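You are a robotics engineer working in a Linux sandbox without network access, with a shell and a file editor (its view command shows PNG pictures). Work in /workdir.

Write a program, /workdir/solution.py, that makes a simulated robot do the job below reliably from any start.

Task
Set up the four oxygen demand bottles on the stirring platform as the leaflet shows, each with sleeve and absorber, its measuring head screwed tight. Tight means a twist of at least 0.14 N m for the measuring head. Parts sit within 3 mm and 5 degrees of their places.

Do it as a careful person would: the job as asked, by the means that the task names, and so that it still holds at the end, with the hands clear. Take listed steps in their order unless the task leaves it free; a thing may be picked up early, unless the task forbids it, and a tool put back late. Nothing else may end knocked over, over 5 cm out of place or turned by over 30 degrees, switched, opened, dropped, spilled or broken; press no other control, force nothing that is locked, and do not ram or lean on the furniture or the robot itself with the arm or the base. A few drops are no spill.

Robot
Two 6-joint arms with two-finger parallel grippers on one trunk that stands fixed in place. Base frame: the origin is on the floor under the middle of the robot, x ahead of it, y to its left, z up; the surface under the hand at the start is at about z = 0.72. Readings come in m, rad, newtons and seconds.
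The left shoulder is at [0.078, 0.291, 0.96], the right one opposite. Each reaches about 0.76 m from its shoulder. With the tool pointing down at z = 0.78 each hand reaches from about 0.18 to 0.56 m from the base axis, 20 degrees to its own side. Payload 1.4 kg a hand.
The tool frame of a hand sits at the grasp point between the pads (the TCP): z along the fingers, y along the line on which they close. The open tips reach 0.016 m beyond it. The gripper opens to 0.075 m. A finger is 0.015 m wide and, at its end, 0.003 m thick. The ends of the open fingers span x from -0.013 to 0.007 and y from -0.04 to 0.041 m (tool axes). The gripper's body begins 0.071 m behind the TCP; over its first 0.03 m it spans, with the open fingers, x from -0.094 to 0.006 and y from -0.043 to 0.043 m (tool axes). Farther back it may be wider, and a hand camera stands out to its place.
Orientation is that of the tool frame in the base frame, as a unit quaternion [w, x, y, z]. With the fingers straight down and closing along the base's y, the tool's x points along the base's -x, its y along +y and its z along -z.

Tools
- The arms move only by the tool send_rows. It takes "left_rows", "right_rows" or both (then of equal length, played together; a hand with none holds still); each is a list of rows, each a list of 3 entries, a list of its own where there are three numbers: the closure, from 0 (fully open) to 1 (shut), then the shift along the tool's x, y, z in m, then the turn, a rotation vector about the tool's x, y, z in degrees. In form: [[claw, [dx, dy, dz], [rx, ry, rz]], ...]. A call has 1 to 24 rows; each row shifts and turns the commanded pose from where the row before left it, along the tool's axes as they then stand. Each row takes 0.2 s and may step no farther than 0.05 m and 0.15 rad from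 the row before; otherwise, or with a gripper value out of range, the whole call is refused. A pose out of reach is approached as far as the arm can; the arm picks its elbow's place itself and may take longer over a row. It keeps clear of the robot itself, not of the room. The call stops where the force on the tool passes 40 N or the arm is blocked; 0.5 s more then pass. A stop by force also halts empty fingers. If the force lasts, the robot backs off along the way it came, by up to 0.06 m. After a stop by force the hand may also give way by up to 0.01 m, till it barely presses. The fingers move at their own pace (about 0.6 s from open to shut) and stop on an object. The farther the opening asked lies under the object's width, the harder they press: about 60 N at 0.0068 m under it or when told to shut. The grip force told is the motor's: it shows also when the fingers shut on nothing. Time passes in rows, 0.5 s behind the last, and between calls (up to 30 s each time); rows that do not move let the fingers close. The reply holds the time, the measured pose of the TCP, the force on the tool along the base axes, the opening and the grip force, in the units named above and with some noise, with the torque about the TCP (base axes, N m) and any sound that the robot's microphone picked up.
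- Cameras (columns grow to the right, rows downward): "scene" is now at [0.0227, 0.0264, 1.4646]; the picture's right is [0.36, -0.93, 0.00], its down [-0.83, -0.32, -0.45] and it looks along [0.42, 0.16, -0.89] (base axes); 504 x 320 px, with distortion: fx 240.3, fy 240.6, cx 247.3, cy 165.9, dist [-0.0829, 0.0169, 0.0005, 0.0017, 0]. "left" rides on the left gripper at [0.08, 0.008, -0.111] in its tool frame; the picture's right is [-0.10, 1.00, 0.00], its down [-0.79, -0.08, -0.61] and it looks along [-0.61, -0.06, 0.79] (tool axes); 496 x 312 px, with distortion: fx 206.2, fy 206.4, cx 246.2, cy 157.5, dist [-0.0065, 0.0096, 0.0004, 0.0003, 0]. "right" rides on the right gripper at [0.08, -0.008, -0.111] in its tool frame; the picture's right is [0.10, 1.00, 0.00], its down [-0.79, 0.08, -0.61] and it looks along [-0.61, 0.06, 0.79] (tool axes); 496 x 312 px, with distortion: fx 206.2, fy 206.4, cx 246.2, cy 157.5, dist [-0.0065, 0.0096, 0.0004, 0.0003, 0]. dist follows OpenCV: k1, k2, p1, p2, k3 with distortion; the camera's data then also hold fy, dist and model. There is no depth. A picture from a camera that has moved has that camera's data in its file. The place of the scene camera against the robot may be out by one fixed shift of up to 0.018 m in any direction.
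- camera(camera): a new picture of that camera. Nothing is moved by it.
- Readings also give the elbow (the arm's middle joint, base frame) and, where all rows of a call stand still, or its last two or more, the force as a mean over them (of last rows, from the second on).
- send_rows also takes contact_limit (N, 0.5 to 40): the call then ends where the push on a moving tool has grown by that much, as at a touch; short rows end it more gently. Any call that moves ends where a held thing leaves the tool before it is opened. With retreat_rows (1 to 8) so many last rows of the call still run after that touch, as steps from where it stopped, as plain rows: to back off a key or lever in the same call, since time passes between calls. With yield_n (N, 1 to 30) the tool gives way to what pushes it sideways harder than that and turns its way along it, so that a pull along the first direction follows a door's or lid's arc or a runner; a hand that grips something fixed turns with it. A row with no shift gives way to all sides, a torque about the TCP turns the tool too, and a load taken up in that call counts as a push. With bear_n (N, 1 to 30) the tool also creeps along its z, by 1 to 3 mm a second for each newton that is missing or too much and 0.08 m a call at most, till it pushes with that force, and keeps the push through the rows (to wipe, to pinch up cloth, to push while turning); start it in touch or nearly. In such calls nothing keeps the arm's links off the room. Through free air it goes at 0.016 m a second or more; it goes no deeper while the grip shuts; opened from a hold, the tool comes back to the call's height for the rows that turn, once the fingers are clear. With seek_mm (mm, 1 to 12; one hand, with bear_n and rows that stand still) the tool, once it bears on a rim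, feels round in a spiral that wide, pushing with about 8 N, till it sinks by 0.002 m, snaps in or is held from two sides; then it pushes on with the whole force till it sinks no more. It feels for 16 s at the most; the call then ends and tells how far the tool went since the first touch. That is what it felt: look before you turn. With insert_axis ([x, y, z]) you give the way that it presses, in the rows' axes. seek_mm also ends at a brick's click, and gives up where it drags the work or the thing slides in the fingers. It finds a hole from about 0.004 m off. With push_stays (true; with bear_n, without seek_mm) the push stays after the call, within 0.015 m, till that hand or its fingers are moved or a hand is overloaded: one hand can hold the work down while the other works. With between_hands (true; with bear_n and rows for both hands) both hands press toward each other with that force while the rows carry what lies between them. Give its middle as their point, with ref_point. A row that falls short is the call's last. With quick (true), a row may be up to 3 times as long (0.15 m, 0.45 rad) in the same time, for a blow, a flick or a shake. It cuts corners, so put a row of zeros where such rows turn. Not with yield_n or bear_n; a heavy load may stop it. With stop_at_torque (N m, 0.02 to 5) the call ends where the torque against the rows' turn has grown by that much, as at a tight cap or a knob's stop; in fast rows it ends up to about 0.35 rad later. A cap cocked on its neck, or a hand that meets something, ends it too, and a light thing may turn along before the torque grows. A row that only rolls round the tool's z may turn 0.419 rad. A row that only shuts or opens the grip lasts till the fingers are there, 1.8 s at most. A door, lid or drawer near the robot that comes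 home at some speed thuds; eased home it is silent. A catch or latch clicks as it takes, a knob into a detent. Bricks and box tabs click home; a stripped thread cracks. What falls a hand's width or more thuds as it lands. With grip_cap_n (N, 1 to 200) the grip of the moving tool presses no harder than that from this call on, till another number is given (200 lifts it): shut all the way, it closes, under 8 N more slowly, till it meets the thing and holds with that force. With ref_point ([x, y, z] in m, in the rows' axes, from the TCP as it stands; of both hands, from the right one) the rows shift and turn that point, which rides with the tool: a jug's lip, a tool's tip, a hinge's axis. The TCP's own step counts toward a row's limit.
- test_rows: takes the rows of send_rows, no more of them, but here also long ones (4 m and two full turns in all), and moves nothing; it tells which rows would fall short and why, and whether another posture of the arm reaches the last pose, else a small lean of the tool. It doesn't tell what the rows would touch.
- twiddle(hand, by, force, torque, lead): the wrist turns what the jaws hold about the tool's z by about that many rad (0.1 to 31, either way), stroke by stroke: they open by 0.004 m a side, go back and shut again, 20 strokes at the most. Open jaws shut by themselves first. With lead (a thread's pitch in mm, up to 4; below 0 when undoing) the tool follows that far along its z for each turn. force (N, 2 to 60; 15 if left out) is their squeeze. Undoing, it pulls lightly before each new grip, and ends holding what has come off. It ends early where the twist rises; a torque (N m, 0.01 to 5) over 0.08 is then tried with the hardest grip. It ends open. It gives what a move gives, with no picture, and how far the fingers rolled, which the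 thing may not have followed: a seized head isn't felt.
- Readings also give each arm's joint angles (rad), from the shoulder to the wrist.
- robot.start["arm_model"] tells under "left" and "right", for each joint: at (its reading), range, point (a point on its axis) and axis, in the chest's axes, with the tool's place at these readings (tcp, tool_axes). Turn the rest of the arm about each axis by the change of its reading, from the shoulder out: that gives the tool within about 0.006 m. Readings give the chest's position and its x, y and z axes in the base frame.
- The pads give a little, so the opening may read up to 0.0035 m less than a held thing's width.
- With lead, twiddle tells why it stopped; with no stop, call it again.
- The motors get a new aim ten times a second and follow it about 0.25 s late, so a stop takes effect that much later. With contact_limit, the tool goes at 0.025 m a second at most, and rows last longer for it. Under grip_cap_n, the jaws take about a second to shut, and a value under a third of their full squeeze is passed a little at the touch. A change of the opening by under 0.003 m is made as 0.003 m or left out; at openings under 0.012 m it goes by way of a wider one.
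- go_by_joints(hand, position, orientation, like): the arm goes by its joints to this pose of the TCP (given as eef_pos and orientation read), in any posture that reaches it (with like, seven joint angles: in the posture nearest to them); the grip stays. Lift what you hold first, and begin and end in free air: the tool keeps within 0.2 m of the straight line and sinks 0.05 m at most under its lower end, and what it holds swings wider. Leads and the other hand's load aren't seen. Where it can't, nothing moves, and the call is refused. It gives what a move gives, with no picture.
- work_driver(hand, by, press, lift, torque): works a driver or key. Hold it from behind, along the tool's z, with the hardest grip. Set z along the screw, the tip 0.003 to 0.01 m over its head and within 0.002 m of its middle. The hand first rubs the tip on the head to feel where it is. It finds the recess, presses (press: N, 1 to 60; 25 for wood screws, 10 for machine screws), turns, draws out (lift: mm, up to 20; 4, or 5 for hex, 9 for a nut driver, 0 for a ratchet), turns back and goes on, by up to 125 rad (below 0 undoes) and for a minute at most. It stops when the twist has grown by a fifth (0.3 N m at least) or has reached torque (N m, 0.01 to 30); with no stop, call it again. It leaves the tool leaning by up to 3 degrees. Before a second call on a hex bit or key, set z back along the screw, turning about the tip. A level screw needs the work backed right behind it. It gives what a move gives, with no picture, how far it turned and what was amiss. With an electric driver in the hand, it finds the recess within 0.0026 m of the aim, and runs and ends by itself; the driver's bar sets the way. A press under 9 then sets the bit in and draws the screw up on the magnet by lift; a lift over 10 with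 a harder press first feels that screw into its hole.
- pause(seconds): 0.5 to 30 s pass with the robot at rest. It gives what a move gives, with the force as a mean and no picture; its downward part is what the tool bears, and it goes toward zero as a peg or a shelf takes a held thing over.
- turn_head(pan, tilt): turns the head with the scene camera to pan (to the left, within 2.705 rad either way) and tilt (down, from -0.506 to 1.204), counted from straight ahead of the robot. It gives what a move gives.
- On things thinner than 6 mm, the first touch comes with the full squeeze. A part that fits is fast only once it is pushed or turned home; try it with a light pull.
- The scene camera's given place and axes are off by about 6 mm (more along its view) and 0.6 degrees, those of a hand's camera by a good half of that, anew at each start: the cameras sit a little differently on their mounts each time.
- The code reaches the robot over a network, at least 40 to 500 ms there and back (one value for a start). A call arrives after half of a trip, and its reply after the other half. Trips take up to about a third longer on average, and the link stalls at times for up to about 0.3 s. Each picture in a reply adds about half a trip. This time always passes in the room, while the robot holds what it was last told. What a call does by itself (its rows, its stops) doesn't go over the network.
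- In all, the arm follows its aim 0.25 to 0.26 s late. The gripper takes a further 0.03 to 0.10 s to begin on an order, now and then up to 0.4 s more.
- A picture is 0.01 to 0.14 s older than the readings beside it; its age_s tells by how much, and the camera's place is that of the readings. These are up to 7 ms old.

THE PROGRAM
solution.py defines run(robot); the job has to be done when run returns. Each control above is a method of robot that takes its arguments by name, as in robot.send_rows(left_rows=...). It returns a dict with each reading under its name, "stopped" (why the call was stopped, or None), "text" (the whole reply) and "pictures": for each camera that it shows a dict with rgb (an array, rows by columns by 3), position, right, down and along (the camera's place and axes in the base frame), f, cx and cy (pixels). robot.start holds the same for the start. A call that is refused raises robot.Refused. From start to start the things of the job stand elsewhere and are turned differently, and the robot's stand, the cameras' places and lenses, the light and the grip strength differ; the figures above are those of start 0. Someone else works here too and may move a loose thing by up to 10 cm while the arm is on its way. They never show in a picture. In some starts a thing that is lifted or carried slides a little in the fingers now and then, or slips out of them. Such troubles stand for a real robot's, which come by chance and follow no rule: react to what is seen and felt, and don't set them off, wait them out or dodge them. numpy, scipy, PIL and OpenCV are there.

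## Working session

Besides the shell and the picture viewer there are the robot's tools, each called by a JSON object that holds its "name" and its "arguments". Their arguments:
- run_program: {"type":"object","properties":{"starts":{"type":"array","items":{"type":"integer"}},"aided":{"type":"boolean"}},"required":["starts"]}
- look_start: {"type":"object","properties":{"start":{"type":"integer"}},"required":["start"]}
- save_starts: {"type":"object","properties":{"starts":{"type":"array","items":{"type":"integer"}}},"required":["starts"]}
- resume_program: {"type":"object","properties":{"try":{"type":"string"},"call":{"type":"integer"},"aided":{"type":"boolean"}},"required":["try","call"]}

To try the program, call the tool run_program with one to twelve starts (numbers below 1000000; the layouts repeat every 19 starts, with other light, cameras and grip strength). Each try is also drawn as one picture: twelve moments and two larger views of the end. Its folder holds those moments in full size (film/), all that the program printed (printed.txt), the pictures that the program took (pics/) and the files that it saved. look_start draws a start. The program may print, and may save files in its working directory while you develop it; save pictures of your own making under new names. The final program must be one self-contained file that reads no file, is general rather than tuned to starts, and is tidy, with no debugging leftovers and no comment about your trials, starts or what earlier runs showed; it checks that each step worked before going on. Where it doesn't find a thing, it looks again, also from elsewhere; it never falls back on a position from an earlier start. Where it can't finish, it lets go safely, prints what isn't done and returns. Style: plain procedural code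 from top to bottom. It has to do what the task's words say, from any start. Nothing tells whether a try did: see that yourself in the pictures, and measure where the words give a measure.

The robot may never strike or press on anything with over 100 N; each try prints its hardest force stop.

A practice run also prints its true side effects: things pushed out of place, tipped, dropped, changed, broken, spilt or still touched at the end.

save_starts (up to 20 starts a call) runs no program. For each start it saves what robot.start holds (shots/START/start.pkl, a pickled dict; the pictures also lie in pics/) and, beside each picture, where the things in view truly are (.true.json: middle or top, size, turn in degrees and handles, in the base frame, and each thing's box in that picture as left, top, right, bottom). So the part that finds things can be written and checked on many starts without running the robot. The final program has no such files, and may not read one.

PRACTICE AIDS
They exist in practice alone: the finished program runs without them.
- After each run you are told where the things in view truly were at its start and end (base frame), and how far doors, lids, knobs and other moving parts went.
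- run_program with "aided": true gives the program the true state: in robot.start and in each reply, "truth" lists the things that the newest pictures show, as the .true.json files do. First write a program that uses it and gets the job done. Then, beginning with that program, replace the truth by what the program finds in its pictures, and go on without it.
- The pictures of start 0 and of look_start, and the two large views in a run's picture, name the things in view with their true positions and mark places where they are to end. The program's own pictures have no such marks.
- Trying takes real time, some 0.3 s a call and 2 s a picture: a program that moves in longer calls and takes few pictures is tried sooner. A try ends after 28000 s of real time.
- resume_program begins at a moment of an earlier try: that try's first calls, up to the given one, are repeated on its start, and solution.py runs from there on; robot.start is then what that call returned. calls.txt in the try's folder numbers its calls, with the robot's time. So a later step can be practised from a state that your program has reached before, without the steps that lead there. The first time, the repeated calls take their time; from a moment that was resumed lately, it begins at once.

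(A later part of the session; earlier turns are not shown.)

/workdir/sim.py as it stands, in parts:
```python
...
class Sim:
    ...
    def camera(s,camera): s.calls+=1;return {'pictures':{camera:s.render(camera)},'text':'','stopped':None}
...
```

{"name": "run_program", "arguments": {"starts": [9500,9501,9502,9503,9504,9505,9506,9507,9508,9509]}}

```text
start 9500: the program ran to its end; ended at 417 s after 255 calls; force stops 0; side effects: none; picture: runs/051_start9500/film.png
truly, at the start (base frame, m): stirring platform middle [0.564, 0.13, 0.741], turned -86.0 degrees; oxygen demand bottle middle [0.642, 0.442, 0.782], turned 9.0 degrees; rubber sleeve middle [0.463, 0.381, 0.743], turned -30.0 degrees; absorber capsule middle [0.38, 0.062, 0.752], turned -62.0 degrees; oxygen demand bottle middle [0.633, 0.61, 0.782], turned 112.0 degrees; rubber sleeve middle [0.517, 0.396, 0.743], turned -96.0 degrees; absorber capsule middle [0.399, 0.025, 0.752], turned -62.0 degrees; oxygen demand bottle middle [0.502, 0.515, 0.782], turned -10.0 degrees; rubber sleeve middle [0.608, 0.364, 0.743], turned -72.0 degrees; absorber capsule middle [0.419, -0.012, 0.752], turned -62.0 degrees; oxygen demand bottle middle [0.364, 0.433, 0.782], turned 98.0 degrees; rubber sleeve middle [0.486, -0.123, 0.743], turned 152.0 degrees; absorber capsule middle [0.438, -0.049, 0.752], turned -62.0 degrees; measuring head middle [0.31, -0.121, 0.747], turned 170.0 degrees; measuring head middle [0.362, -0.212, 0.747], turned -86.0 degrees; measuring head middle [0.757, -0.218, 0.747], turned 129.0 degrees
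truly, at the end (base frame, m): stirring platform middle [0.564, 0.13, 0.741], turned -86.0 degrees; oxygen demand bottle middle [0.574, -0.002, 0.81], turned -38.0 degrees; rubber sleeve middle [0.463, 0.381, 0.743], turned -30.0 degrees; absorber capsule middle [0.38, 0.062, 0.752], turned -62.0 degrees; oxygen demand bottle middle [0.696, 0.693, 0.748], turned 140.0 degrees; rubber sleeve middle [0.517, 0.396, 0.743], turned -96.0 degrees; absorber capsule middle [0.399, 0.025, 0.752], turned -62.0 degrees; oxygen demand bottle middle [0.56, 0.173, 0.81], turned -40.0 degrees; rubber sleeve middle [0.608, 0.364, 0.743], turned -72.0 degrees; absorber capsule middle [0.419, -0.012, 0.752], turned -62.0 degrees; oxygen demand bottle middle [0.567, 0.086, 0.81], turned 19.0 degrees; rubber sleeve middle [0.486, -0.123, 0.743], turned 152.0 degrees; absorber capsule middle [0.438, -0.049, 0.752], turned -62.0 degrees; measuring head middle [0.31, -0.121, 0.747], turned 170.0 degrees; measuring head middle [0.362, -0.212, 0.747], turned -86.0 degrees; measuring head middle [0.757, -0.218, 0.747], turned 129.0 degrees
Not done: 1 of the bottles not in place; 4 of the sleeves not in place; 4 of the absorbers not in place; 4 of the heads not in place

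start 9501: the program ran to its end; ended at 2314 s after 1253 calls; force stops 0; side effects: none; picture: runs/051_start9501/film.png
truly, at the start (base frame, m): stirring platform middle [0.452, 0.237, 0.741], turned -96.0 degrees; oxygen demand bottle middle [0.588, 0.207, 0.782], turned 88.0 degrees; rubber sleeve middle [0.247, 0.451, 0.743], turned 159.0 degrees; absorber capsule middle [0.324, 0.146, 0.752], turned -90.0 degrees; oxygen demand bottle middle [0.507, 0.68, 0.782], turned 178.0 degrees; rubber sleeve middle [0.332, 0.608, 0.743], turned -163.0 degrees; absorber capsule middle [0.324, 0.104, 0.752], turned -90.0 degrees; oxygen demand bottle middle [0.435, 0.585, 0.782], turned 16.0 degrees; rubber sleeve middle [0.485, 0.512, 0.743], turned 64.0 degrees; absorber capsule middle [0.323, 0.062, 0.752], turned -90.0 degrees; oxygen demand bottle middle [0.576, 0.543, 0.782], turned -159.0 degrees; rubber sleeve middle [0.323, 0.547, 0.743], turned -12.0 degrees; absorber capsule middle [0.323, 0.02, 0.752], turned -90.0 degrees; measuring head middle [0.597, -0.028, 0.747], turned 31.0 degrees; measuring head middle [0.468, -0.037, 0.747], turned -41.0 degrees; measuring head middle [0.489, -0.196, 0.747], turned -15.0 degrees
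truly, at the end (base frame, m): stirring platform middle [0.452, 0.236, 0.741], turned -96.0 degrees; oxygen demand bottle middle [0.44, 0.105, 0.81], turned -63.0 degrees; oxygen demand bottle middle [0.457, 0.281, 0.81], turned 115.0 degrees; oxygen demand bottle middle [0.466, 0.367, 0.81], turned 25.0 degrees; oxygen demand bottle middle [0.448, 0.192, 0.81], turned -14.0 degrees; measuring head middle [0.448, 0.192, 0.886], turned -68.0 degrees; measuring head middle [0.457, 0.281, 0.886], turned 41.0 degrees; measuring head middle [0.44, 0.105, 0.886], turned -107.0 degrees; measuring head middle [0.466, 0.367, 0.886], turned -84.0 degrees; sleeve holder middle [0.318, 0.35, 0.731], turned -90.0 degrees
Done: four bottles set up, with their heads tight.

start 9502: the program ran to its end; ended at 2669 s after 1465 calls; force stops 0; side effects: none; picture: runs/051_start9502/film.png
truly, at the start (base frame, m): stirring platform middle [0.613, 0.06, 0.741], turned -105.0 degrees; oxygen demand bottle middle [0.356, 0.366, 0.782], turned -92.0 degrees; rubber sleeve middle [0.699, 0.316, 0.743], turned -42.0 degrees; absorber capsule middle [0.459, 0.005, 0.752], turned -120.0 degrees; oxygen demand bottle middle [0.742, 0.401, 0.782], turned 26.0 degrees; rubber sleeve middle [0.567, 0.334, 0.743], turned 141.0 degrees; absorber capsule middle [0.438, -0.031, 0.752], turned -120.0 degrees; oxygen demand bottle middle [0.443, 0.517, 0.782], turned 34.0 degrees; rubber sleeve middle [0.444, 0.403, 0.743], turned 122.0 degrees; absorber capsule middle [0.416, -0.067, 0.752], turned -120.0 degrees; oxygen demand bottle middle [0.779, 0.504, 0.782], turned -79.0 degrees; rubber sleeve middle [0.477, 0.071, 0.743], turned -2.0 degrees; absorber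 capsule middle [0.395, -0.104, 0.752], turned -120.0 degrees; measuring head middle [0.54, -0.211, 0.747], turned 61.0 degrees; measuring head middle [0.719, -0.226, 0.747], turned -2.0 degrees; measuring head middle [0.418, -0.24, 0.747], turned 163.0 degrees
truly, at the end (base frame, m): stirring platform middle [0.613, 0.06, 0.741], turned -105.0 degrees; oxygen demand bottle middle [0.603, 0.018, 0.81], turned 62.0 degrees; oxygen demand bottle middle [0.624, 0.102, 0.81], turned -118.0 degrees; oxygen demand bottle middle [0.58, -0.067, 0.81], turned -84.0 degrees; oxygen demand bottle middle [0.646, 0.188, 0.81], turned 152.0 degrees; measuring head middle [0.624, 0.102, 0.886], turned 64.0 degrees; measuring head middle [0.603, 0.018, 0.886], turned -58.0 degrees; measuring head middle [0.646, 0.188, 0.886], turned 136.0 degrees; measuring head middle [0.58, -0.067, 0.886], turned -39.0 degrees
Done: four bottles set up, with their heads tight.

start 9503: the program ran to its end; ended at 2372 s after 1276 calls; force stops 0; side effects: none; picture: runs/051_start9503/film.png
truly, at the start (base frame, m): stirring platform middle [0.521, 0.054, 0.741], turned -91.0 degrees; oxygen demand bottle middle [0.694, 0.385, 0.782], turned -129.0 degrees; rubber sleeve middle [0.363, 0.016, 0.743], turned -117.0 degrees; absorber capsule middle [0.4, -0.059, 0.752], turned -109.0 degrees; oxygen demand bottle middle [0.476, 0.333, 0.782], turned 84.0 degrees; rubber sleeve middle [0.545, 0.458, 0.743], turned -144.0 degrees; absorber capsule middle [0.386, -0.099, 0.752], turned -109.0 degrees; oxygen demand bottle middle [0.46, 0.432, 0.782], turned 119.0 degrees; rubber sleeve middle [0.422, 0.01, 0.743], turned 90.0 degrees; absorber capsule middle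 [0.372, -0.138, 0.752], turned -109.0 degrees; oxygen demand bottle middle [0.66, 0.127, 0.782], turned 75.0 degrees; rubber sleeve middle [0.298, -0.102, 0.743], turned 77.0 degrees; absorber capsule middle [0.359, -0.178, 0.752], turned -109.0 degrees; measuring head middle [0.396, -0.297, 0.747], turned 153.0 degrees; measuring head middle [0.598, -0.383, 0.747], turned 13.0 degrees; measuring head middle [0.542, -0.209, 0.747], turned 75.0 degrees
truly, at the end (base frame, m): stirring platform middle [0.521, 0.054, 0.741], turned -91.0 degrees; oxygen demand bottle middle [0.521, 0.01, 0.81], turned 91.0 degrees; oxygen demand bottle middle [0.522, 0.185, 0.81], turned -102.0 degrees; oxygen demand bottle middle [0.523, 0.098, 0.81], turned -67.0 degrees; oxygen demand bottle middle [0.519, -0.078, 0.81], turned -64.0 degrees; measuring head middle [0.522, 0.185, 0.886], turned 56.0 degrees; measuring head middle [0.519, -0.078, 0.886], turned -49.0 degrees; measuring head middle [0.521, 0.01, 0.886], turned 35.0 degrees; measuring head middle [0.523, 0.098, 0.886], turned -3.0 degrees; yellow stopcock middle [0.365, 0.775, 0.749], turned -90.0 degrees
Done: four bottles set up, with their heads tight.

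start 9504: the program ran to its end; ended at 2075 s after 1253 calls; force stops 0; side effects: none; picture: runs/051_start9504/film.png
truly, at the start (base frame, m): stirring platform middle [0.402, 0.016, 0.741], turned -93.0 degrees; oxygen demand bottle middle [0.498, 0.282, 0.782], turned 104.0 degrees; rubber sleeve middle [0.36, 0.258, 0.743], turned 88.0 degrees; absorber capsule middle [0.299, -0.019, 0.752], turned -94.0 degrees; oxygen demand bottle middle [0.579, 0.451, 0.782], turned 118.0 degrees; rubber sleeve middle [0.275, 0.105, 0.743], turned 81.0 degrees; absorber capsule middle [0.296, -0.061, 0.752], turned -94.0 degrees; oxygen demand bottle middle [0.247, 0.349, 0.782], turned -10.0 degrees; rubber sleeve middle [0.315, 0.311, 0.743], turned 94.0 degrees; absorber capsule middle [0.293, -0.103, 0.752], turned -94.0 degrees; oxygen demand bottle middle [0.428, 0.463, 0.782], turned -169.0 degrees; rubber sleeve middle [0.206, -0.138, 0.743], turned 103.0 degrees; absorber capsule middle [0.29, -0.145, 0.752], turned -94.0 degrees; measuring head middle [0.472, -0.32, 0.747], turned 107.0 degrees; measuring head middle [0.349, -0.381, 0.747], turned 80.0 degrees; measuring head middle [0.541, -0.217, 0.747], turned 146.0 degrees
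truly, at the end (base frame, m): stirring platform middle [0.402, 0.016, 0.741], turned -93.0 degrees; oxygen demand bottle middle [0.396, -0.115, 0.81], turned -76.0 degrees; oxygen demand bottle middle [0.403, 0.059, 0.81], turned -33.0 degrees; oxygen demand bottle middle [0.407, 0.148, 0.81], turned -138.0 degrees; oxygen demand bottle middle [0.401, -0.027, 0.81], turned 21.0 degrees; measuring head middle [0.407, 0.148, 0.886], turned 24.0 degrees; measuring head middle [0.403, 0.059, 0.886], turned 82.0 degrees; measuring head middle [0.396, -0.115, 0.886], turned 58.0 degrees; measuring head middle [0.401, -0.027, 0.886], turned 163.0 degrees; yellow stopcock middle [0.265, 0.725, 0.749], turned -90.0 degrees; purple stopcock middle [0.265, 0.765, 0.749], turned -90.0 degrees; green cartridge middle [0.363, 0.705, 0.763], turned -90.0 degrees; orange cartridge middle [0.363, 0.745, 0.763], turned -90.0 degrees; blue cartridge middle [0.363, 0.785, 0.763], turned -90.0 degrees; tap holder middle [0.268, 0.825, 0.729], turned -90.0 degrees
Done: four bottles set up, with their heads tight.

start 9505: the program ran to its end; ended at 2092 s after 1243 calls; force stops 0; side effects: none; picture: runs/051_start9505/film.png
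truly, at the start (base frame, m): stirring platform middle [0.479, 0.19, 0.741], turned -87.0 degrees; oxygen demand bottle middle [0.487, 0.58, 0.782], turned 144.0 degrees; rubber sleeve middle [0.651, 0.465, 0.743], turned 38.0 degrees; absorber capsule middle [0.349, 0.148, 0.752], turned -93.0 degrees; oxygen demand bottle middle [0.676, 0.536, 0.782], turned 180.0 degrees; rubber sleeve middle [0.423, 0.417, 0.743], turned -146.0 degrees; absorber capsule middle [0.347, 0.106, 0.752], turned -93.0 degrees; oxygen demand bottle middle [0.286, 0.634, 0.782], turned 74.0 degrees; rubber sleeve middle [0.295, 0.201, 0.743], turned 4.0 degrees; absorber capsule middle [0.345, 0.064, 0.752], turned -93.0 degrees; oxygen demand bottle middle [0.489, 0.474, 0.782], turned -177.0 degrees; rubber sleeve middle [0.586, 0.33, 0.743], turned -26.0 degrees; absorber capsule middle [0.343, 0.022, 0.752], turned -93.0 degrees; measuring head middle [0.316, -0.093, 0.747], turned 95.0 degrees; measuring head middle [0.559, -0.067, 0.747], turned -125.0 degrees; measuring head middle [0.46, -0.109, 0.747], turned -142.0 degrees
truly, at the end (base frame, m): stirring platform middle [0.479, 0.19, 0.741], turned -87.0 degrees; oxygen demand bottle middle [0.477, 0.233, 0.81], turned -71.0 degrees; oxygen demand bottle middle [0.472, 0.323, 0.81], turned 5.0 degrees; oxygen demand bottle middle [0.487, 0.06, 0.81], turned -134.0 degrees; oxygen demand bottle middle [0.482, 0.146, 0.81], turned -31.0 degrees; measuring head middle [0.477, 0.233, 0.886], turned -34.0 degrees; measuring head middle [0.482, 0.146, 0.886], turned 126.0 degrees; measuring head middle [0.472, 0.323, 0.886], turned 147.0 degrees; measuring head middle [0.487, 0.06, 0.886], turned -125.0 degrees; sleeve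 holder middle [0.318, 0.35, 0.731], turned -90.0 degrees
Done: four bottles set up, with their heads tight.

start 9506: the program ran to its end; ended at 2457 s after 1245 calls; force stops 0; side effects: none; picture: runs/051_start9506/film.png
truly, at the start (base frame, m): stirring platform middle [0.521, 0.107, 0.741], turned -88.0 degrees; oxygen demand bottle middle [0.726, 0.361, 0.782], turned -145.0 degrees; rubber sleeve middle [0.426, 0.222, 0.743], turned -97.0 degrees; absorber capsule middle [0.389, 0.054, 0.752], turned -90.0 degrees; oxygen demand bottle middle [0.59, 0.388, 0.782], turned -170.0 degrees; rubber sleeve middle [0.421, 0.164, 0.743], turned -2.0 degrees; absorber capsule middle [0.389, 0.012, 0.752], turned -90.0 degrees; oxygen demand bottle middle [0.689, 0.459, 0.782], turned 6.0 degrees; rubber sleeve middle [0.321, 0.025, 0.743], turned 52.0 degrees; absorber capsule middle [0.389, -0.03, 0.752], turned -90.0 degrees; oxygen demand bottle middle [0.345, 0.402, 0.782], turned 75.0 degrees; rubber sleeve middle [0.483, 0.448, 0.743], turned 57.0 degrees; absorber capsule middle [0.389, -0.072, 0.752], turned -90.0 degrees; measuring head middle [0.505, -0.152, 0.747], turned 78.0 degrees; measuring head middle [0.667, -0.196, 0.747], turned -52.0 degrees; measuring head middle [0.423, -0.244, 0.747], turned -133.0 degrees
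truly, at the end (base frame, m): stirring platform middle [0.521, 0.107, 0.741], turned -88.0 degrees; oxygen demand bottle middle [0.518, 0.238, 0.81], turned 113.0 degrees; oxygen demand bottle middle [0.527, -0.024, 0.81], turned 64.0 degrees; oxygen demand bottle middle [0.52, 0.149, 0.81], turned 178.0 degrees; oxygen demand bottle middle [0.523, 0.062, 0.81], turned -76.0 degrees; measuring head middle [0.52, 0.149, 0.886], turned -67.0 degrees; measuring head middle [0.523, 0.062, 0.886], turned -114.0 degrees; measuring head middle [0.518, 0.238, 0.886], turned -157.0 degrees; measuring head middle [0.527, -0.024, 0.886], turned -115.0 degrees
Done: four bottles set up, with their heads tight.

start 9507: the program ran to its end; ended at 2352 s after 1320 calls; force stops 0; side effects: none; picture: runs/051_start9507/film.png
truly, at the start (base frame, m): stirring platform middle [0.478, 0.165, 0.741], turned -90.0 degrees; oxygen demand bottle middle [0.517, 0.519, 0.782], turned 162.0 degrees; rubber sleeve middle [0.389, 0.467, 0.743], turned 131.0 degrees; absorber capsule middle [0.257, 0.128, 0.752], turned -83.0 degrees; oxygen demand bottle middle [0.525, 0.692, 0.782], turned -132.0 degrees; rubber sleeve middle [0.58, 0.196, 0.743], turned -173.0 degrees; absorber capsule middle [0.262, 0.087, 0.752], turned -83.0 degrees; oxygen demand bottle middle [0.269, 0.493, 0.782], turned 21.0 degrees; rubber sleeve middle [0.379, 0.079, 0.743], turned 120.0 degrees; absorber capsule middle [0.267, 0.045, 0.752], turned -83.0 degrees; oxygen demand bottle middle [0.642, 0.457, 0.782], turned -34.0 degrees; rubber sleeve middle [0.366, -0.087, 0.743], turned 109.0 degrees; absorber capsule middle [0.272, 0.003, 0.752], turned -83.0 degrees; measuring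 head middle [0.577, -0.148, 0.747], turned 73.0 degrees; measuring head middle [0.481, -0.104, 0.747], turned 151.0 degrees; measuring head middle [0.46, -0.205, 0.747], turned 46.0 degrees
truly, at the end (base frame, m): stirring platform middle [0.478, 0.165, 0.741], turned -90.0 degrees; oxygen demand bottle middle [0.479, 0.034, 0.81], turned -27.0 degrees; oxygen demand bottle middle [0.479, 0.12, 0.81], turned 11.0 degrees; oxygen demand bottle middle [0.478, 0.296, 0.81], turned -93.0 degrees; oxygen demand bottle middle [0.479, 0.208, 0.81], turned 137.0 degrees; measuring head middle [0.479, 0.034, 0.886], turned -43.0 degrees; measuring head middle [0.478, 0.296, 0.886], turned 67.0 degrees; measuring head middle [0.479, 0.12, 0.886], turned -37.0 degrees; measuring head middle [0.479, 0.208, 0.886], turned -147.0 degrees; sleeve holder middle [0.318, 0.3, 0.731], turned -90.0 degrees
Done: four bottles set up, with their heads tight.

start 9508: the program ran to its end; ended at 2098 s after 1281 calls; force stops 0; side effects: none; picture: runs/051_start9508/film.png
truly, at the start (base frame, m): stirring platform middle [0.468, 0.123, 0.741], turned -96.0 degrees; oxygen demand bottle middle [0.619, 0.537, 0.782], turned 85.0 degrees; rubber sleeve middle [0.186, 0.319, 0.743], turned -147.0 degrees; oxygen demand bottle middle [0.278, 0.601, 0.782], turned -4.0 degrees; rubber sleeve middle [0.353, 0.284, 0.743], turned 146.0 degrees; absorber capsule middle [0.261, -0.036, 0.752], turned -99.0 degrees; oxygen demand bottle middle [0.462, 0.464, 0.782], turned 50.0 degrees; rubber sleeve middle [0.359, 0.225, 0.743], turned 106.0 degrees; absorber capsule middle [0.254, -0.077, 0.752], turned -99.0 degrees; oxygen demand bottle middle [0.343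, 0.387, 0.782], turned -179.0 degrees; rubber sleeve middle [0.276, 0.44, 0.743], turned -100.0 degrees; absorber capsule middle [0.248, -0.119, 0.752], turned -99.0 degrees; measuring head middle [0.449, -0.215, 0.747], turned 176.0 degrees; measuring head middle [0.27, -0.238, 0.747], turned -94.0 degrees; measuring head middle [0.424, -0.321, 0.747], turned -46.0 degrees; measuring head middle [0.355, -0.143, 0.747], turned -97.0 degrees
truly, at the end (base frame, m): stirring platform middle [0.468, 0.123, 0.741], turned -96.0 degrees; oxygen demand bottle middle [0.482, 0.254, 0.81], turned -123.0 degrees; oxygen demand bottle middle [0.454, -0.007, 0.81], turned 122.0 degrees; oxygen demand bottle middle [0.473, 0.166, 0.81], turned -155.0 degrees; oxygen demand bottle middle [0.464, 0.079, 0.81], turned -24.0 degrees; measuring head middle [0.464, 0.079, 0.886], turned 89.0 degrees; measuring head middle [0.482, 0.254, 0.886], turned -162.0 degrees; measuring head middle [0.473, 0.166, 0.886], turned -120.0 degrees; measuring head middle [0.454, -0.007, 0.886], turned 135.0 degrees; sleeve holder middle [0.268, 0.25, 0.731], turned -90.0 degrees; yellow stopcock middle [0.265, 0.825, 0.749], turned -90.0 degrees
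Done: four bottles set up, with their heads tight.

start 9509: the program ran to its end; ended at 2395 s after 1576 calls; force stops 0; side effects: none; picture: runs/051_start9509/film.png
truly, at the start (base frame, m): stirring platform middle [0.62, 0.016, 0.741], turned -90.0 degrees; oxygen demand bottle middle [0.598, 0.288, 0.782], turned 90.0 degrees; rubber sleeve middle [0.612, 0.511, 0.743], turned 19.0 degrees; absorber capsule middle [0.468, 0.015, 0.752], turned -122.0 degrees; oxygen demand bottle middle [0.739, 0.485, 0.782], turned 141.0 degrees; rubber sleeve middle [0.36, 0.322, 0.743], turned -94.0 degrees; absorber capsule middle [0.446, -0.021, 0.752], turned -122.0 degrees; oxygen demand bottle middle [0.535, 0.438, 0.782], turned 57.0 degrees; rubber sleeve middle [0.491, 0.198, 0.743], turned -114.0 degrees; absorber capsule middle [0.424, -0.056, 0.752], turned -122.0 degrees; oxygen demand bottle middle [0.403, 0.455, 0.782], turned -128.0 degrees; rubber sleeve middle [0.347, 0.105, 0.743], turned -17.0 degrees; absorber capsule middle [0.401, -0.092, 0.752], turned -122.0 degrees; measuring head middle [0.753, -0.347, 0.747], turned -35.0 degrees; measuring head middle [0.396, -0.164, 0.747], turned 170.0 degrees; measuring head middle [0.632, -0.316, 0.747], turned -176.0 degrees
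truly, at the end (base frame, m): stirring platform middle [0.62, 0.016, 0.741], turned -90.0 degrees; oxygen demand bottle middle [0.62, -0.029, 0.81], turned -36.0 degrees; oxygen demand bottle middle [0.621, -0.117, 0.81], turned 11.0 degrees; oxygen demand bottle middle [0.619, 0.147, 0.81], turned -85.0 degrees; oxygen demand bottle middle [0.619, 0.06, 0.81], turned 99.0 degrees; measuring head middle [0.619, 0.06, 0.886], turned -68.0 degrees; measuring head middle [0.619, 0.147, 0.886], turned 145.0 degrees; measuring head middle [0.621, -0.117, 0.886], turned 145.0 degrees; measuring head middle [0.62, -0.029, 0.886], turned -16.0 degrees
Done: four bottles set up, with their heads tight.
```

View /workdir/runs/051_start9500/film.png

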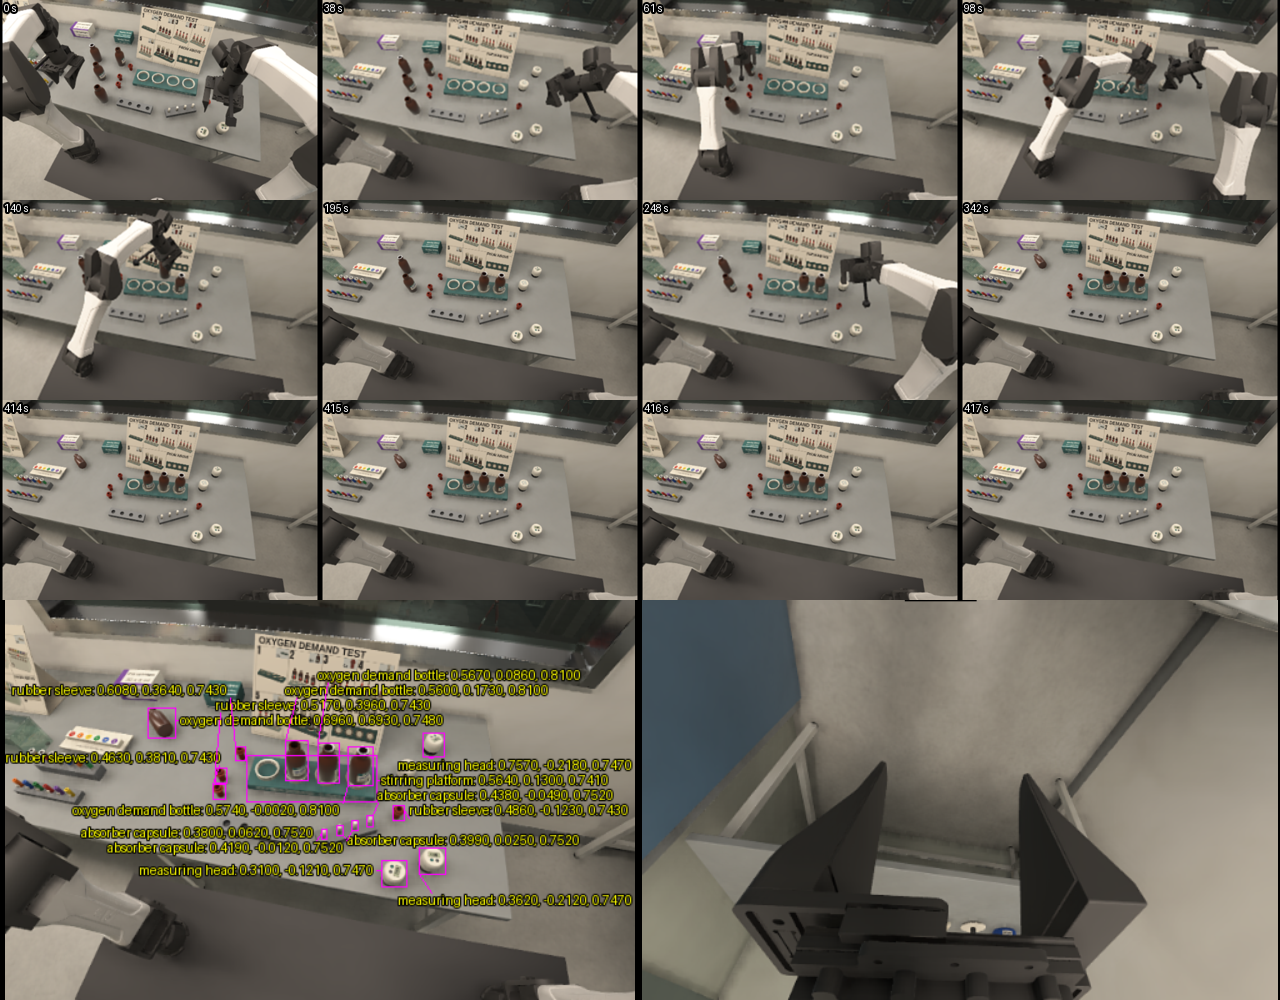

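```bash
cd /workdir; cat mont.py; echo ----; cat mont2.py; echo ----; cat t71.py; ls runs/051_start9500/pics | grep png | tr '\n' ' '; tail -90 runs/051_start9500/calls.txt | awk '{printf "%s:%s:%s ",$1,$2,$4}'
```

```text
import sys,glob,cv2,numpy as np,os
d=sorted(glob.glob(f'/workdir/runs/{sys.argv[1]}*'))[0];k=float(os.environ.get('K',1));c=int(os.environ.get('C',3));ims=[]
for n in sys.argv[2:]:
    f=glob.glob(f'{d}/pics/{int(n):03d}_*.png')[0];im=cv2.resize(cv2.imread(f),(int(496*k),int(312*k)),interpolation=cv2.INTER_CUBIC)
    im=(255*(im/255.)**.75).astype(np.uint8);cv2.putText(im,os.path.basename(f)[:-4],(3,14),0,.5,(0,0,255),2);ims.append(im)
while len(ims)%c: ims.append(ims[0]*0)
cv2.imwrite('/workdir/v/x.png',np.vstack([np.hstack(ims[i:i+c]) for i in range(0,len(ims),c)]))
----
import sys,glob,cv2,numpy as np,os
k=float(os.environ.get('K',.62));n=int(os.environ.get('N',5));rows=[]
for a in sys.argv[1:]:
    s,at=a.split(':');d=sorted(glob.glob(f'/workdir/runs/*start{s}'))[-1]
    F=sorted(glob.glob(d+'/pics/*.png'),key=lambda f:int(os.path.basename(f).split('_')[0]))
    F=[f for f in F if int(os.path.basename(f).split('_')[0])<=int(at)][-n:];ims=[]
    for f in F:
        im=cv2.resize(cv2.imread(f),(int(496*k),int(312*k)),interpolation=cv2.INTER_AREA)
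        im=(255*(im/255.)**.75).astype(np.uint8);cv2.putText(im,s+' '+os.path.basename(f)[:-4],(3,14),0,.45,(0,0,255),1);ims.append(im)
    rows.append(np.hstack(ims))
cv2.imwrite('/workdir/v/x.png',np.vstack(rows))
----
"""Searches and scene looks in clean runs, from the pictures' camera data."""
import sys,glob,json,os,numpy as np
for r in sys.argv[1:]:
  for D in sorted(glob.glob(f'runs/{r}_start*')):
    F=sorted(glob.glob(D+'/pics/*.json'),key=lambda f:int(os.path.basename(f).split('_')[0]))
    P=[(int(os.path.basename(f).split('_')[0]),os.path.basename(f).split('_')[1][:-5],json.load(open(f))) for f in F if 'true' not in f]
    pos=lambda p:np.array(p[2]['position'])
    first=next(i for i,p in enumerate(P) if p[1]=='scene' and p[0]>0)
    ref=[pos(P[first+k]) for k in (1,2)]
    searches=[P[i][0] for i in range(first+3,len(P)-2) if P[i][1]=='scene' and all(np.linalg.norm(pos(P[i+1+k])-ref[k])<.03 for k in (0,1))]
    scenes=[p[0] for p in P if p[1]=='scene' and p[0]>0]
    calls=open(D+'/calls.txt').read()
    print(D[-4:],'searches',searches,'scenes',[s for s in scenes if s not in searches],'pauses',calls.count('pause'))
000_left.png 000_right.png 000_scene.png 002_left.png 004_right.png 006_scene.png 008_left.png 011_left.png 013_left.png 016_left.png 021_right.png 024_right.png 026_right.png 029_right.png 033_scene.png 038_left.png 046_left.png 067_left.png 068_right.png 074_left.png 075_right.png 084_left.png 085_right.png 093_left.png 094_right.png 103_left.png 106_left.png 119_left.png 120_right.png 123_left.png 124_right.png 129_left.png 130_right.png 136_left.png 137_right.png 144_left.png 148_left.png 157_scene.png 159_left.png 161_left.png 163_left.png 166_left.png 170_right.png 173_right.png 175_right.png 177_right.png 182_left.png 188_right.png 195_left.png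 199_left.png 214_left.png 215_right.png 217_left.png 218_right.png 224_left.png 225_right.png 233_left.png 237_left.png 247_scene.png 249_left.png 251_left.png 253_left.png 255_left.png 260_right.png 262_right.png 264_right.png 266_right.png 271_left.png 276_right.png 281_scene.png 282_scene.png 283_scene.png 284_scene.png 285_scene.png 286_scene.png 287_scene.png 288_scene.png 289_scene.png 290_scene.png 291_scene.png 292_scene.png 166:269.1:send_rows 167:270.1:send_rows 168:272.3:send_rows 169:272.3:camera 170:273.5:send_rows 171:274.5:send_rows 172:275.4:send_rows 173:276.9:send_rows 174:278.9:send_rows 175:283.7:send_rows 176:284.6:send_rows 177:290.1:send_rows 178:292.8:send_rows 179:293.8:send_rows 180:294.7:send_rows 181:295.7:send_rows 182:295.8:camera 183:296.0:camera 184:297.1:send_rows 185:297.1:camera 186:297.3:camera 187:299.0:send_rows 188:300.3:send_rows 189:301.3:send_rows 190:302.2:send_rows 191:305.0:send_rows 192:305.1:camera 193:305.3:camera 194:310.9:send_rows 195:313.4:send_rows 196:314.2:go_by_joints 197:315.0:send_rows 198:320.4:send_rows 199:321.1:send_rows 200:321.2:camera 201:322.4:send_rows 202:323.4:send_rows 203:325.5:send_rows 204:325.6:camera 205:327.3:send_rows 206:329.3:send_rows 207:331.1:send_rows 208:332.6:pause 209:333.9:send_rows 210:336.1:send_rows 211:341.1:send_rows 212:341.8:go_by_joints 213:341.9:camera 214:345.0:send_rows 215:345.0:camera 216:348.3:send_rows 217:348.3:camera 218:350.8:send_rows 219:350.9:camera 220:354.3:send_rows 221:354.4:camera 222:358.9:send_rows 223:359.7:go_by_joints 224:364.2:send_rows 225:364.3:camera 226:367.2:send_rows 227:367.2:camera 228:369.7:send_rows 229:369.8:camera 230:373.3:send_rows 231:373.3:camera 232:378.7:send_rows 233:379.4:go_by_joints 234:386.3:send_rows 235:386.3:camera 236:391.2:send_rows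 237:391.9:go_by_joints 238:397.4:send_rows 239:401.6:send_rows 240:401.6:camera 241:408.3:send_rows 242:412.3:send_rows 243:413.1:go_by_joints 244:413.1:camera 245:413.4:camera 246:413.7:camera 247:414.0:camera 248:414.4:camera 249:414.7:camera 250:415.0:camera 251:415.3:camera 252:415.6:camera 253:415.9:camera 254:416.3:camera 255:416.5:camera 
```

```bash
cd /workdir; K=0.85 C=3 python3 mont.py 051_start9500 144 148 157 182 195 199 233 237 247 249 251 253; sed -n 105,135p runs/051_start9500/calls.txt | awk '{printf "%s:%s:%s ",$1,$2,$4}'; sed -n 1678,1802p solution.py; sed -n 2210,2263p solution.py
```

```text
105:155.4:send_rows 106:156.3:send_rows 107:156.4:camera 108:156.6:camera 109:158.3:send_rows 110:159.5:send_rows 111:160.4:send_rows 112:161.4:send_rows 113:164.2:send_rows 114:164.2:camera 115:164.4:camera 116:170.3:send_rows 117:171.9:send_rows 118:172.7:go_by_joints 119:173.4:send_rows 120:177.8:send_rows 121:177.9:camera 122:180.1:send_rows 123:181.1:send_rows 124:181.1:camera 125:182.7:send_rows 126:185.4:send_rows 127:187.0:pause 128:188.3:send_rows 129:190.5:send_rows 130:194.1:send_rows 131:194.8:go_by_joints 132:194.9:camera 133:198.4:send_rows 134:198.5:camera 135:201.9:send_rows     ('right', [(0.22, 0.3, 0.98, 0, 0.0), (0.34, -0.3, 0.98, 0.5, 0.2),
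               (0.24, -0.7, 0.98, -0.3, 0.0)])]


def wake_up(robot):
    """Clear the scene camera's view and find where the hands' cameras sit."""
    job.clear()
    job.update(robot=robot, random=np.random.default_rng(0), leaflet=[], racks=[],
               failed={kind: [] for kind in KINDS})
    things.clear()
    begin_belief()
    take_readings(robot.start)
    first = {}
    for hand, arm in arms.items():
        picture = robot.start['pictures'][hand]
        point, axes, _ = forward(hand, arm['q'])
        arm['mount'] = (picture['position'] - point) @ axes, axes.T @ picture_axes(picture)
        first[hand] = new_view(hand, picture)
        arm['aim'] = arm['q'].copy()
    for hand in SIDE:
        go_home(hand)
        park(hand)
        locate_mount(hand, [first[hand], photograph(hand)])
    take_readings(robot.turn_head(pan=0.2, tilt=1.03))


def sweep_bench(hand, poses):
    """Take pictures with a hand's camera from these polar poses, given as for the left hand."""
    park(OTHER[hand])
    views = []
    for pose in poses:
        travel(hand, *from_polar(hand, np.multiply(pose, [1, SIDE[hand], 1, SIDE[hand], 1])))
        views.append(keep(look(hand)))
    park(hand)
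    return [view for view in views if view['trusted']]


def missing():
    return [kind for kind in KINDS if len(every(kind)) < 4]


def overview():
    """A scene picture with both hands out of it."""
    park(*SIDE)
    job['overview'] = look('scene')
    return job['overview']


def close_up(hand, spot, steep=False):
    """A list of the picture, if any, that a hand can take of a spot from near by."""
    park(OTHER[hand])
    pose = steep and viewpoint(hand, spot, steepness=0.7) or viewpoint(hand, spot)
    return [look(hand)] if pose and travel(hand, *pose) else []


def doubtful():
    """What has been missed in several pictures; once mapped, the rings are taken to stay."""
    return [thing for thing in things if thing['missed'] >= 3 and not thing['on']
            and (thing['kind'] != 'ring' or 'homes' not in job)]


def find_again(views, kind):
    """Seek the lost parts of a kind, which may have fallen; close-ups settle how they lie."""
    cues = [(kind, 0.8 * HEIGHT[kind]), ('collar' if kind == 'head' else kind, RADIUS[kind])]
    spots = likely_spots(views, kind, cues)
    spots, merit = spots[~unchanged(spots) & (box_gap(spots[:, None], 0.0, BODY) > 0)], None
    for _ in range(8):
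        if merit is None:
            spots = spots[untaken(kind, spots)]
            if len(every(kind)) == 4 or not len(spots):
                return
            merit = likeness(views, kind, spots, [np.eye(3)] + fallen_frames(kind, 20)).max(0)
            spots, merit = spots[merit > 0.1], merit[merit > 0.1]
        if merit.max(initial=0) < 0.2:
            return
        spot = spots[merit.argmax()]
        near = distance(spots, spot) < 2.2 * RADIUS[kind]
        score, place, frame = best_fit(views, kind, spots[near])
        if score > 0.5:
            middle = place + frame[:, 2] * HEIGHT[kind] / 2
            for hand in SIDE:
                views += [keep(view) for view in close_up(hand, middle, True) if view['trusted']]
            score, place, frame = best_fit(views, kind, spots[near])
        if score > (0.8 if kind == 'absorber' else 0.68):
            add_thing(kind, place, frame)
            merit = None
        else:
            merit[near] = 0


def search(views):
    """Find what is missing from the map, from more and more sides; False if something stays so."""
    for count, (hand, poses) in enumerate(SEARCH_POSES):
        views += sweep_bench(hand, poses)
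        if not count:
            continue
        for thing in doubtful():
            forget(thing)
        for kind in missing():
            if 'homes' not in job:
                detect(views, kind, 0.25)
            if 'homes' in job or count == len(SEARCH_POSES) - 1:
                find_again(views, kind)
        if not missing():
            return True
    return False


def survey():
    """Map the bench: first from the head, then with each hand, which also gauges the arms."""
    view = overview()
    detect([view], 'ring', 0.3)
    if len(every('ring')) == 4:
        job['leaflet'] = find_leaflet(view)
    for kind in ('head', 'sleeve', 'bottle'):
        detect([view], kind, 0.35)
    found = search([digest(view)])
    if found:
        view = overview()
        job['leaflet'] = job['leaflet'] or find_leaflet(view)
        job['racks'] = stand_of('absorber', 0.087, 0.023) + find_holder(view)
        job['first picture'] = view['rgb']
        job['homes'] = np.array([foot(thing) for thing in things])
    return found



# ---------------------------------------------------------------- the job

def clear_the_way():
    """Move aside the parts that the bottles would shut in."""
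    for _ in range(6):
        review()
        if not any(move_aside(part, row_of('ring')[0] + UP * FIT[kind]['rest'], with_bottles_in)
                   for kind in ('sleeve', 'head') for part in loose(kind) if shut_in(part)):
            return


def follow_leaflet():
    """Do the leaflet's steps in their order, and stop at one that can't be finished."""
    for kind in FIT:
        for _ in range(16):
            review()
            if not vacant(kind) or not loose(kind):
                break
            fill(kind)
            for head in every('head'):
                if head['on'] and 'tight' not in head:
                    head['tight'] = screw_on(head)
        if vacant(kind):
            return


def shortfalls():
    """What isn't done, by what was felt at each step and by a last look at the platform."""
    view = overview()
    notes = [f'{4 - len(every(kind))} of the {kind}s not found' for kind in missing()]
    for kind in FIT:
        count = sum(not thing['on'] for thing in every(kind)) + 4 - len(every(kind))
        notes += [f'{count} of the {kind}s not in place'] * (count > 0)
    for head in [head for head in every('head') if head['on']]:
        if not head.get('tight'):
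            notes.append(f'the head at {foot(head)[:2].round(2)} is not known to be tight')
        if not shows(view, head) and not inspect(head):
            notes.append(f'the head at {foot(head)[:2].round(2)} is no longer seen on its bottle')
    return notes


def run(robot):
    wake_up(robot)
    if survey():
        clear_the_way()
        follow_leaflet()
    notes = shortfalls()
    park(*SIDE)
    if notes:
        print('Not done: ' + '; '.join(notes))
    else:
        print('Done: four bottles set up, with their heads tight.')
```

View /workdir/v/x.png

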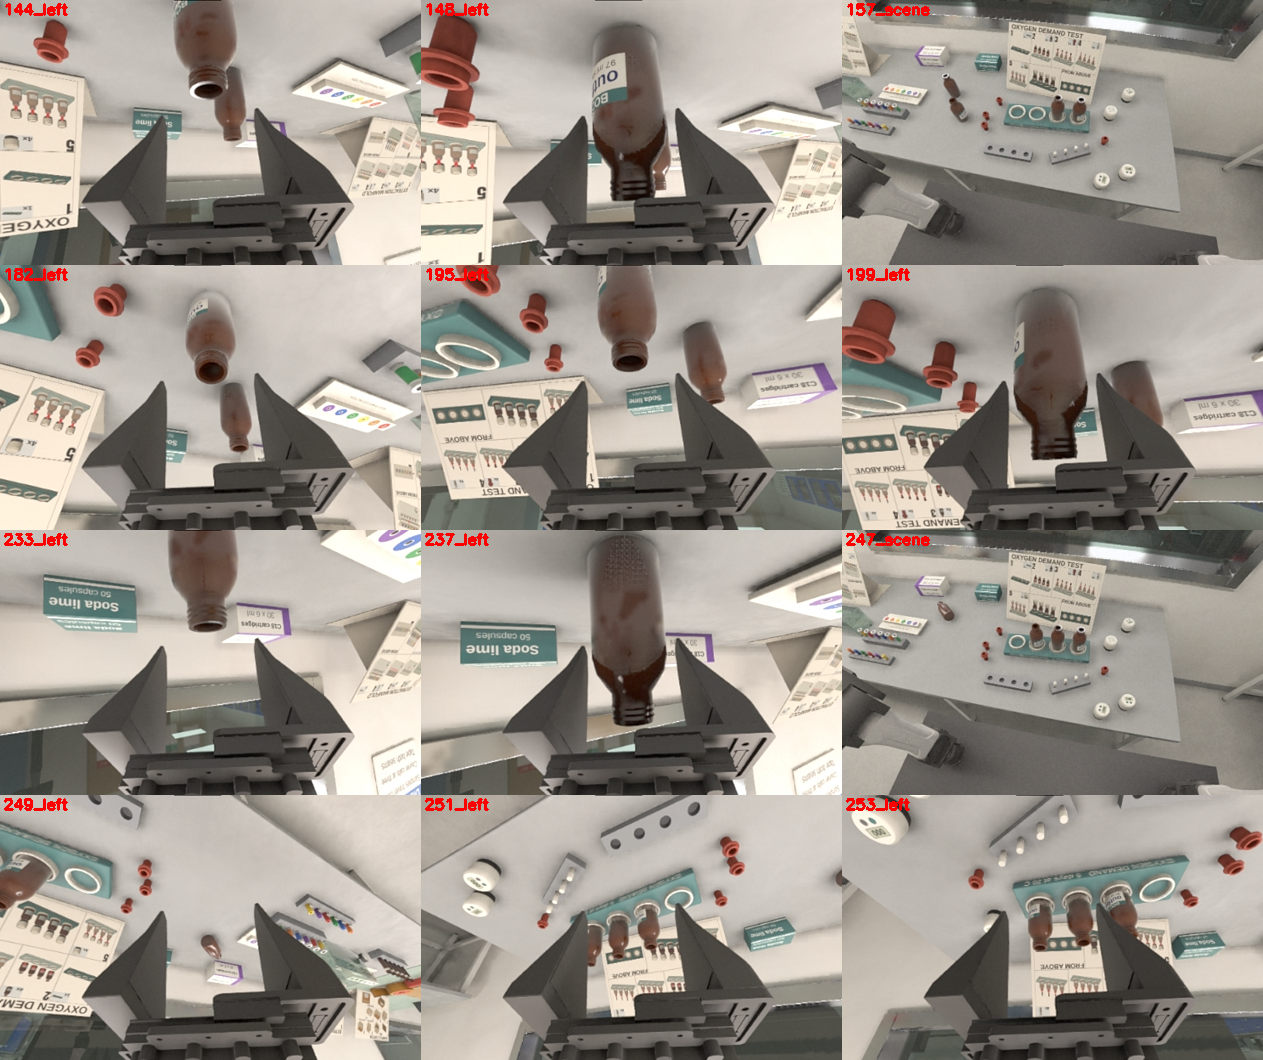

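```bash
cd /workdir; sed -n 1119,1202p solution_051.py; cat > solution.py <<'E'
def run(robot):
    s = robot.start
    print(s['text'][:900])
    for c in ('left', 'scene'):
        r = robot.camera(camera=c)
        for t in r.get('truth') or []:
            if 'bottle' in t['name'] and t['centre'][1] > 0.4:
                print(c, {k: t[k] for k in t if k in ('centre', 'tilt', 'name')})
E
```

```text
def short_of(start, end, metres, radians):
    """The pose that lies so far short of the end of a row."""
    step, turn = start[0] - end[0], Rotation.from_matrix(end[1].T @ start[1]).as_rotvec()
    return (end[0] + unit(step) * min(metres, np.linalg.norm(step)),
            end[1] @ rotation(unit(turn) * min(radians, np.linalg.norm(turn))))


def play(hand, aims, **options):
    """Send the hand through these aims for its joints; False if it didn't get through."""
    robot, arm = job['robot'], arms[hand]
    path, rows = [arm['aim']], []
    for aim in np.clip(aims, LOWEST - 0.05, HIGHEST + 0.05):
        move = forward(hand, aim)[2] @ (aim - path[-1])
        count = max(np.linalg.norm(move[:3]) / 0.04, np.linalg.norm(move[3:]) / 0.13,
                    np.abs(aim - path[-1]).max() / 0.12)
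        path += list(np.linspace(path[-1], aim, int(count) + 2)[1:])
    poses = [forward(hand, aim)[:2] for aim in path]
    for (start, axes), (end, end_axes) in zip(poses, poses[1:]):
        turn = Rotation.from_matrix(axes.T @ end_axes).as_rotvec(degrees=True)
        rows.append([float(arm['claw']), ((end - start) @ axes).tolist(), turn.tolist()])
    for first in range(0, len(rows), 24):
        try:
            reply = robot.send_rows(**{hand + '_rows': rows[first:first + 24]}, **options)
        except robot.Refused:
            return False
        take_readings(reply)
        arm.update(aim=path[:first + 25][-1], parked=False)
        if reply['stopped']:
            arm['aim'] = arm['q'].copy()
            take_readings(robot.pause(seconds=1.0))
            return False
        short = re.search(r'row (\d+):.*?short by ([\d.]+) m and ([\d.]+) rad', reply['text'])
        if short:
            row, lack = first + int(short[1]), (float(short[2]), float(short[3]))
            arm['aim'] = inverse(hand, *short_of(poses[row - 1], poses[row], *lack))
            return False
    return True


def spare_lead(hand):
    """By how much the aim leads the joints, beyond what the sag takes."""
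    arm = arms[hand]
    return arm['aim'] - arm['q'] - sag(hand, arm['q'], arm['borne'])


def follow(hand, goals, press=0.0):
    """Lead the joints through these angles: each aim runs ahead by the friction and by the sag."""
    arm = arms[hand]
    last, aims = arm['q'], []
    lead = np.clip(spare_lead(hand) - arm['bias'], -FRICTION, FRICTION)
    weights = np.linspace(arm['borne'], arm['load'] - press, min(len(goals), 3) + 1)
    for i, goal in enumerate(goals):
        lead = np.clip(lead + (goal - last) * FRICTION / 0.002, -FRICTION, FRICTION)
        aims.append(goal + lead + arm['bias'] + sag(hand, goal, weights[:i + 2][-1]))
        last = goal
    arm['borne'] = weights[-1]
    return play(hand, aims)


def line(hand, point, axes, step=0.012, press=0.0):
    start, start_axes, _ = hand_frame(hand)
    turn = Rotation.from_matrix(start_axes.T @ axes).as_rotvec()
    count = max(np.linalg.norm(point - start) / step, np.linalg.norm(turn) / 0.08)
    shares = np.linspace(0, 1, int(count) + 3)[1:, None]
    turned = start_axes @ Rotation.from_rotvec(shares * turn).as_matrix()
    return follow(hand, joints_for(hand, start + shares * (point - start), turned), press)


def lift(hand, rise, step=0.012, press=0.0):
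    point, axes, _ = hand_frame(hand)
    return line(hand, point + UP * rise, axes, step, press)


def work_down(hand, drop):
    """Sink the aim as a whole while it circles, which frees the joints and what sits on a rim."""
    point, axes, _ = hand_frame(hand)
    shares = np.r_[np.linspace(0.1, 1, 10), 1]
    circle = heading(12 * shares) * 0.003 * np.sin(np.pi * shares)[:, None]
    points = point - np.outer(drop * shares, UP)
    steps = joints_for(hand, points, axes) - joints_for(hand, point, axes)
    steps[:, 3:5] += circle[:, :2] / 0.2
    return play(hand, arms[hand]['aim'] + steps)
```

{"name": "resume_program", "arguments": {"try": "051_start9500", "call": 206, "aided": true}}

```text
start 9500: the program ran to its end; ended at 329 s after 2 calls; force stops 0; side effects: bod bottle1 is still touched; picture: runs/052_start9500/film.png
truly, at the start (base frame, m): stirring platform middle [0.564, 0.13, 0.741], turned -86.0 degrees; oxygen demand bottle middle [0.642, 0.442, 0.782], turned 9.0 degrees; rubber sleeve middle [0.463, 0.381, 0.743], turned -30.0 degrees; absorber capsule middle [0.38, 0.062, 0.752], turned -62.0 degrees; oxygen demand bottle middle [0.633, 0.61, 0.782], turned 112.0 degrees; rubber sleeve middle [0.517, 0.396, 0.743], turned -96.0 degrees; absorber capsule middle [0.399, 0.025, 0.752], turned -62.0 degrees; oxygen demand bottle middle [0.502, 0.515, 0.782], turned -10.0 degrees; rubber sleeve middle [0.608, 0.364, 0.743], turned -72.0 degrees; absorber capsule middle [0.419, -0.012, 0.752], turned -62.0 degrees; oxygen demand bottle middle [0.364, 0.433, 0.782], turned 98.0 degrees; rubber sleeve middle [0.486, -0.123, 0.743], turned 152.0 degrees; absorber capsule middle [0.438, -0.049, 0.752], turned -62.0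 degrees; measuring head middle [0.31, -0.121, 0.747], turned 170.0 degrees; measuring head middle [0.362, -0.212, 0.747], turned -86.0 degrees; measuring head middle [0.757, -0.218, 0.747], turned 129.0 degrees
truly, at the end (base frame, m): stirring platform middle [0.564, 0.13, 0.741], turned -86.0 degrees; oxygen demand bottle middle [0.574, -0.002, 0.81], turned -38.0 degrees; rubber sleeve middle [0.463, 0.381, 0.743], turned -30.0 degrees; absorber capsule middle [0.38, 0.062, 0.752], turned -62.0 degrees; oxygen demand bottle middle [0.631, 0.61, 0.813], turned 112.0 degrees; rubber sleeve middle [0.517, 0.396, 0.743], turned -96.0 degrees; absorber capsule middle [0.399, 0.025, 0.752], turned -62.0 degrees; oxygen demand bottle middle [0.56, 0.173, 0.81], turned -40.0 degrees; rubber sleeve middle [0.608, 0.364, 0.743], turned -72.0 degrees; absorber capsule middle [0.419, -0.012, 0.752], turned -62.0 degrees; oxygen demand bottle middle [0.567, 0.086, 0.81], turned 19.0 degrees; rubber sleeve middle [0.486, -0.123, 0.743], turned 152.0 degrees; absorber capsule middle [0.438, -0.049, 0.752], turned -62.0 degrees; measuring head middle [0.31, -0.121, 0.747], turned 170.0 degrees; measuring head middle [0.362, -0.212, 0.747], turned -86.0 degrees; measuring head middle [0.757, -0.218, 0.747], turned 129.0 degrees
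time_s: 329.3
left_eef_pos: [0.6323, 0.6182, 0.8377]
left_orientation: [0.406, -0.241, 0.877, 0.086]
left_ft_force: [1.1, 0.9, -4.4]
left_wrist_torque: [0.01, -0.13, 0.0]
left_opening: 0.0549
left_grasp_force: 60.3
left_joint angles: [-0.517, 1.101, 0.0, 0.913, 0.272, 1.541, 0.033]
left_elbow: [0.2821, 0.4259, 1.08]
right_eef_pos: [0.1028, -0.5367, 1.0283]
right_orientation: [0.057, 0.643, 0.762, -0.044]
right_ft_force: [0.9, -1.0, -0.5]
right_wrist_torque: [-0.03, -0.05, -0.03]
right_opening: 0.075
right_grasp_force: 0.1
right_joint angles: [-1.396, -0.068, 0.0, 1.682, 1.381, 1.566, 0.005]
right_elbow: [0.0598, -0.3021, 1.223]
left joints allow a turn about the tool's z of: [2.094, -1.92]
chest position: [-0.0003, 0.0001, 0.9601]
chest axes: [[1.0, 0.0, 0.0], [0.0, 1.0, 0.0], [0.0, 0.0, 1.0]]
head pan, tilt: [0.199, 1.03]
left {'name': 'oxygen demand bottle', 'centre': [0.631, 0.61, 0.813], 'tilt': 1}
scene {'name': 'oxygen demand bottle', 'centre': [0.631, 0.61, 0.813], 'tilt': 1}
```

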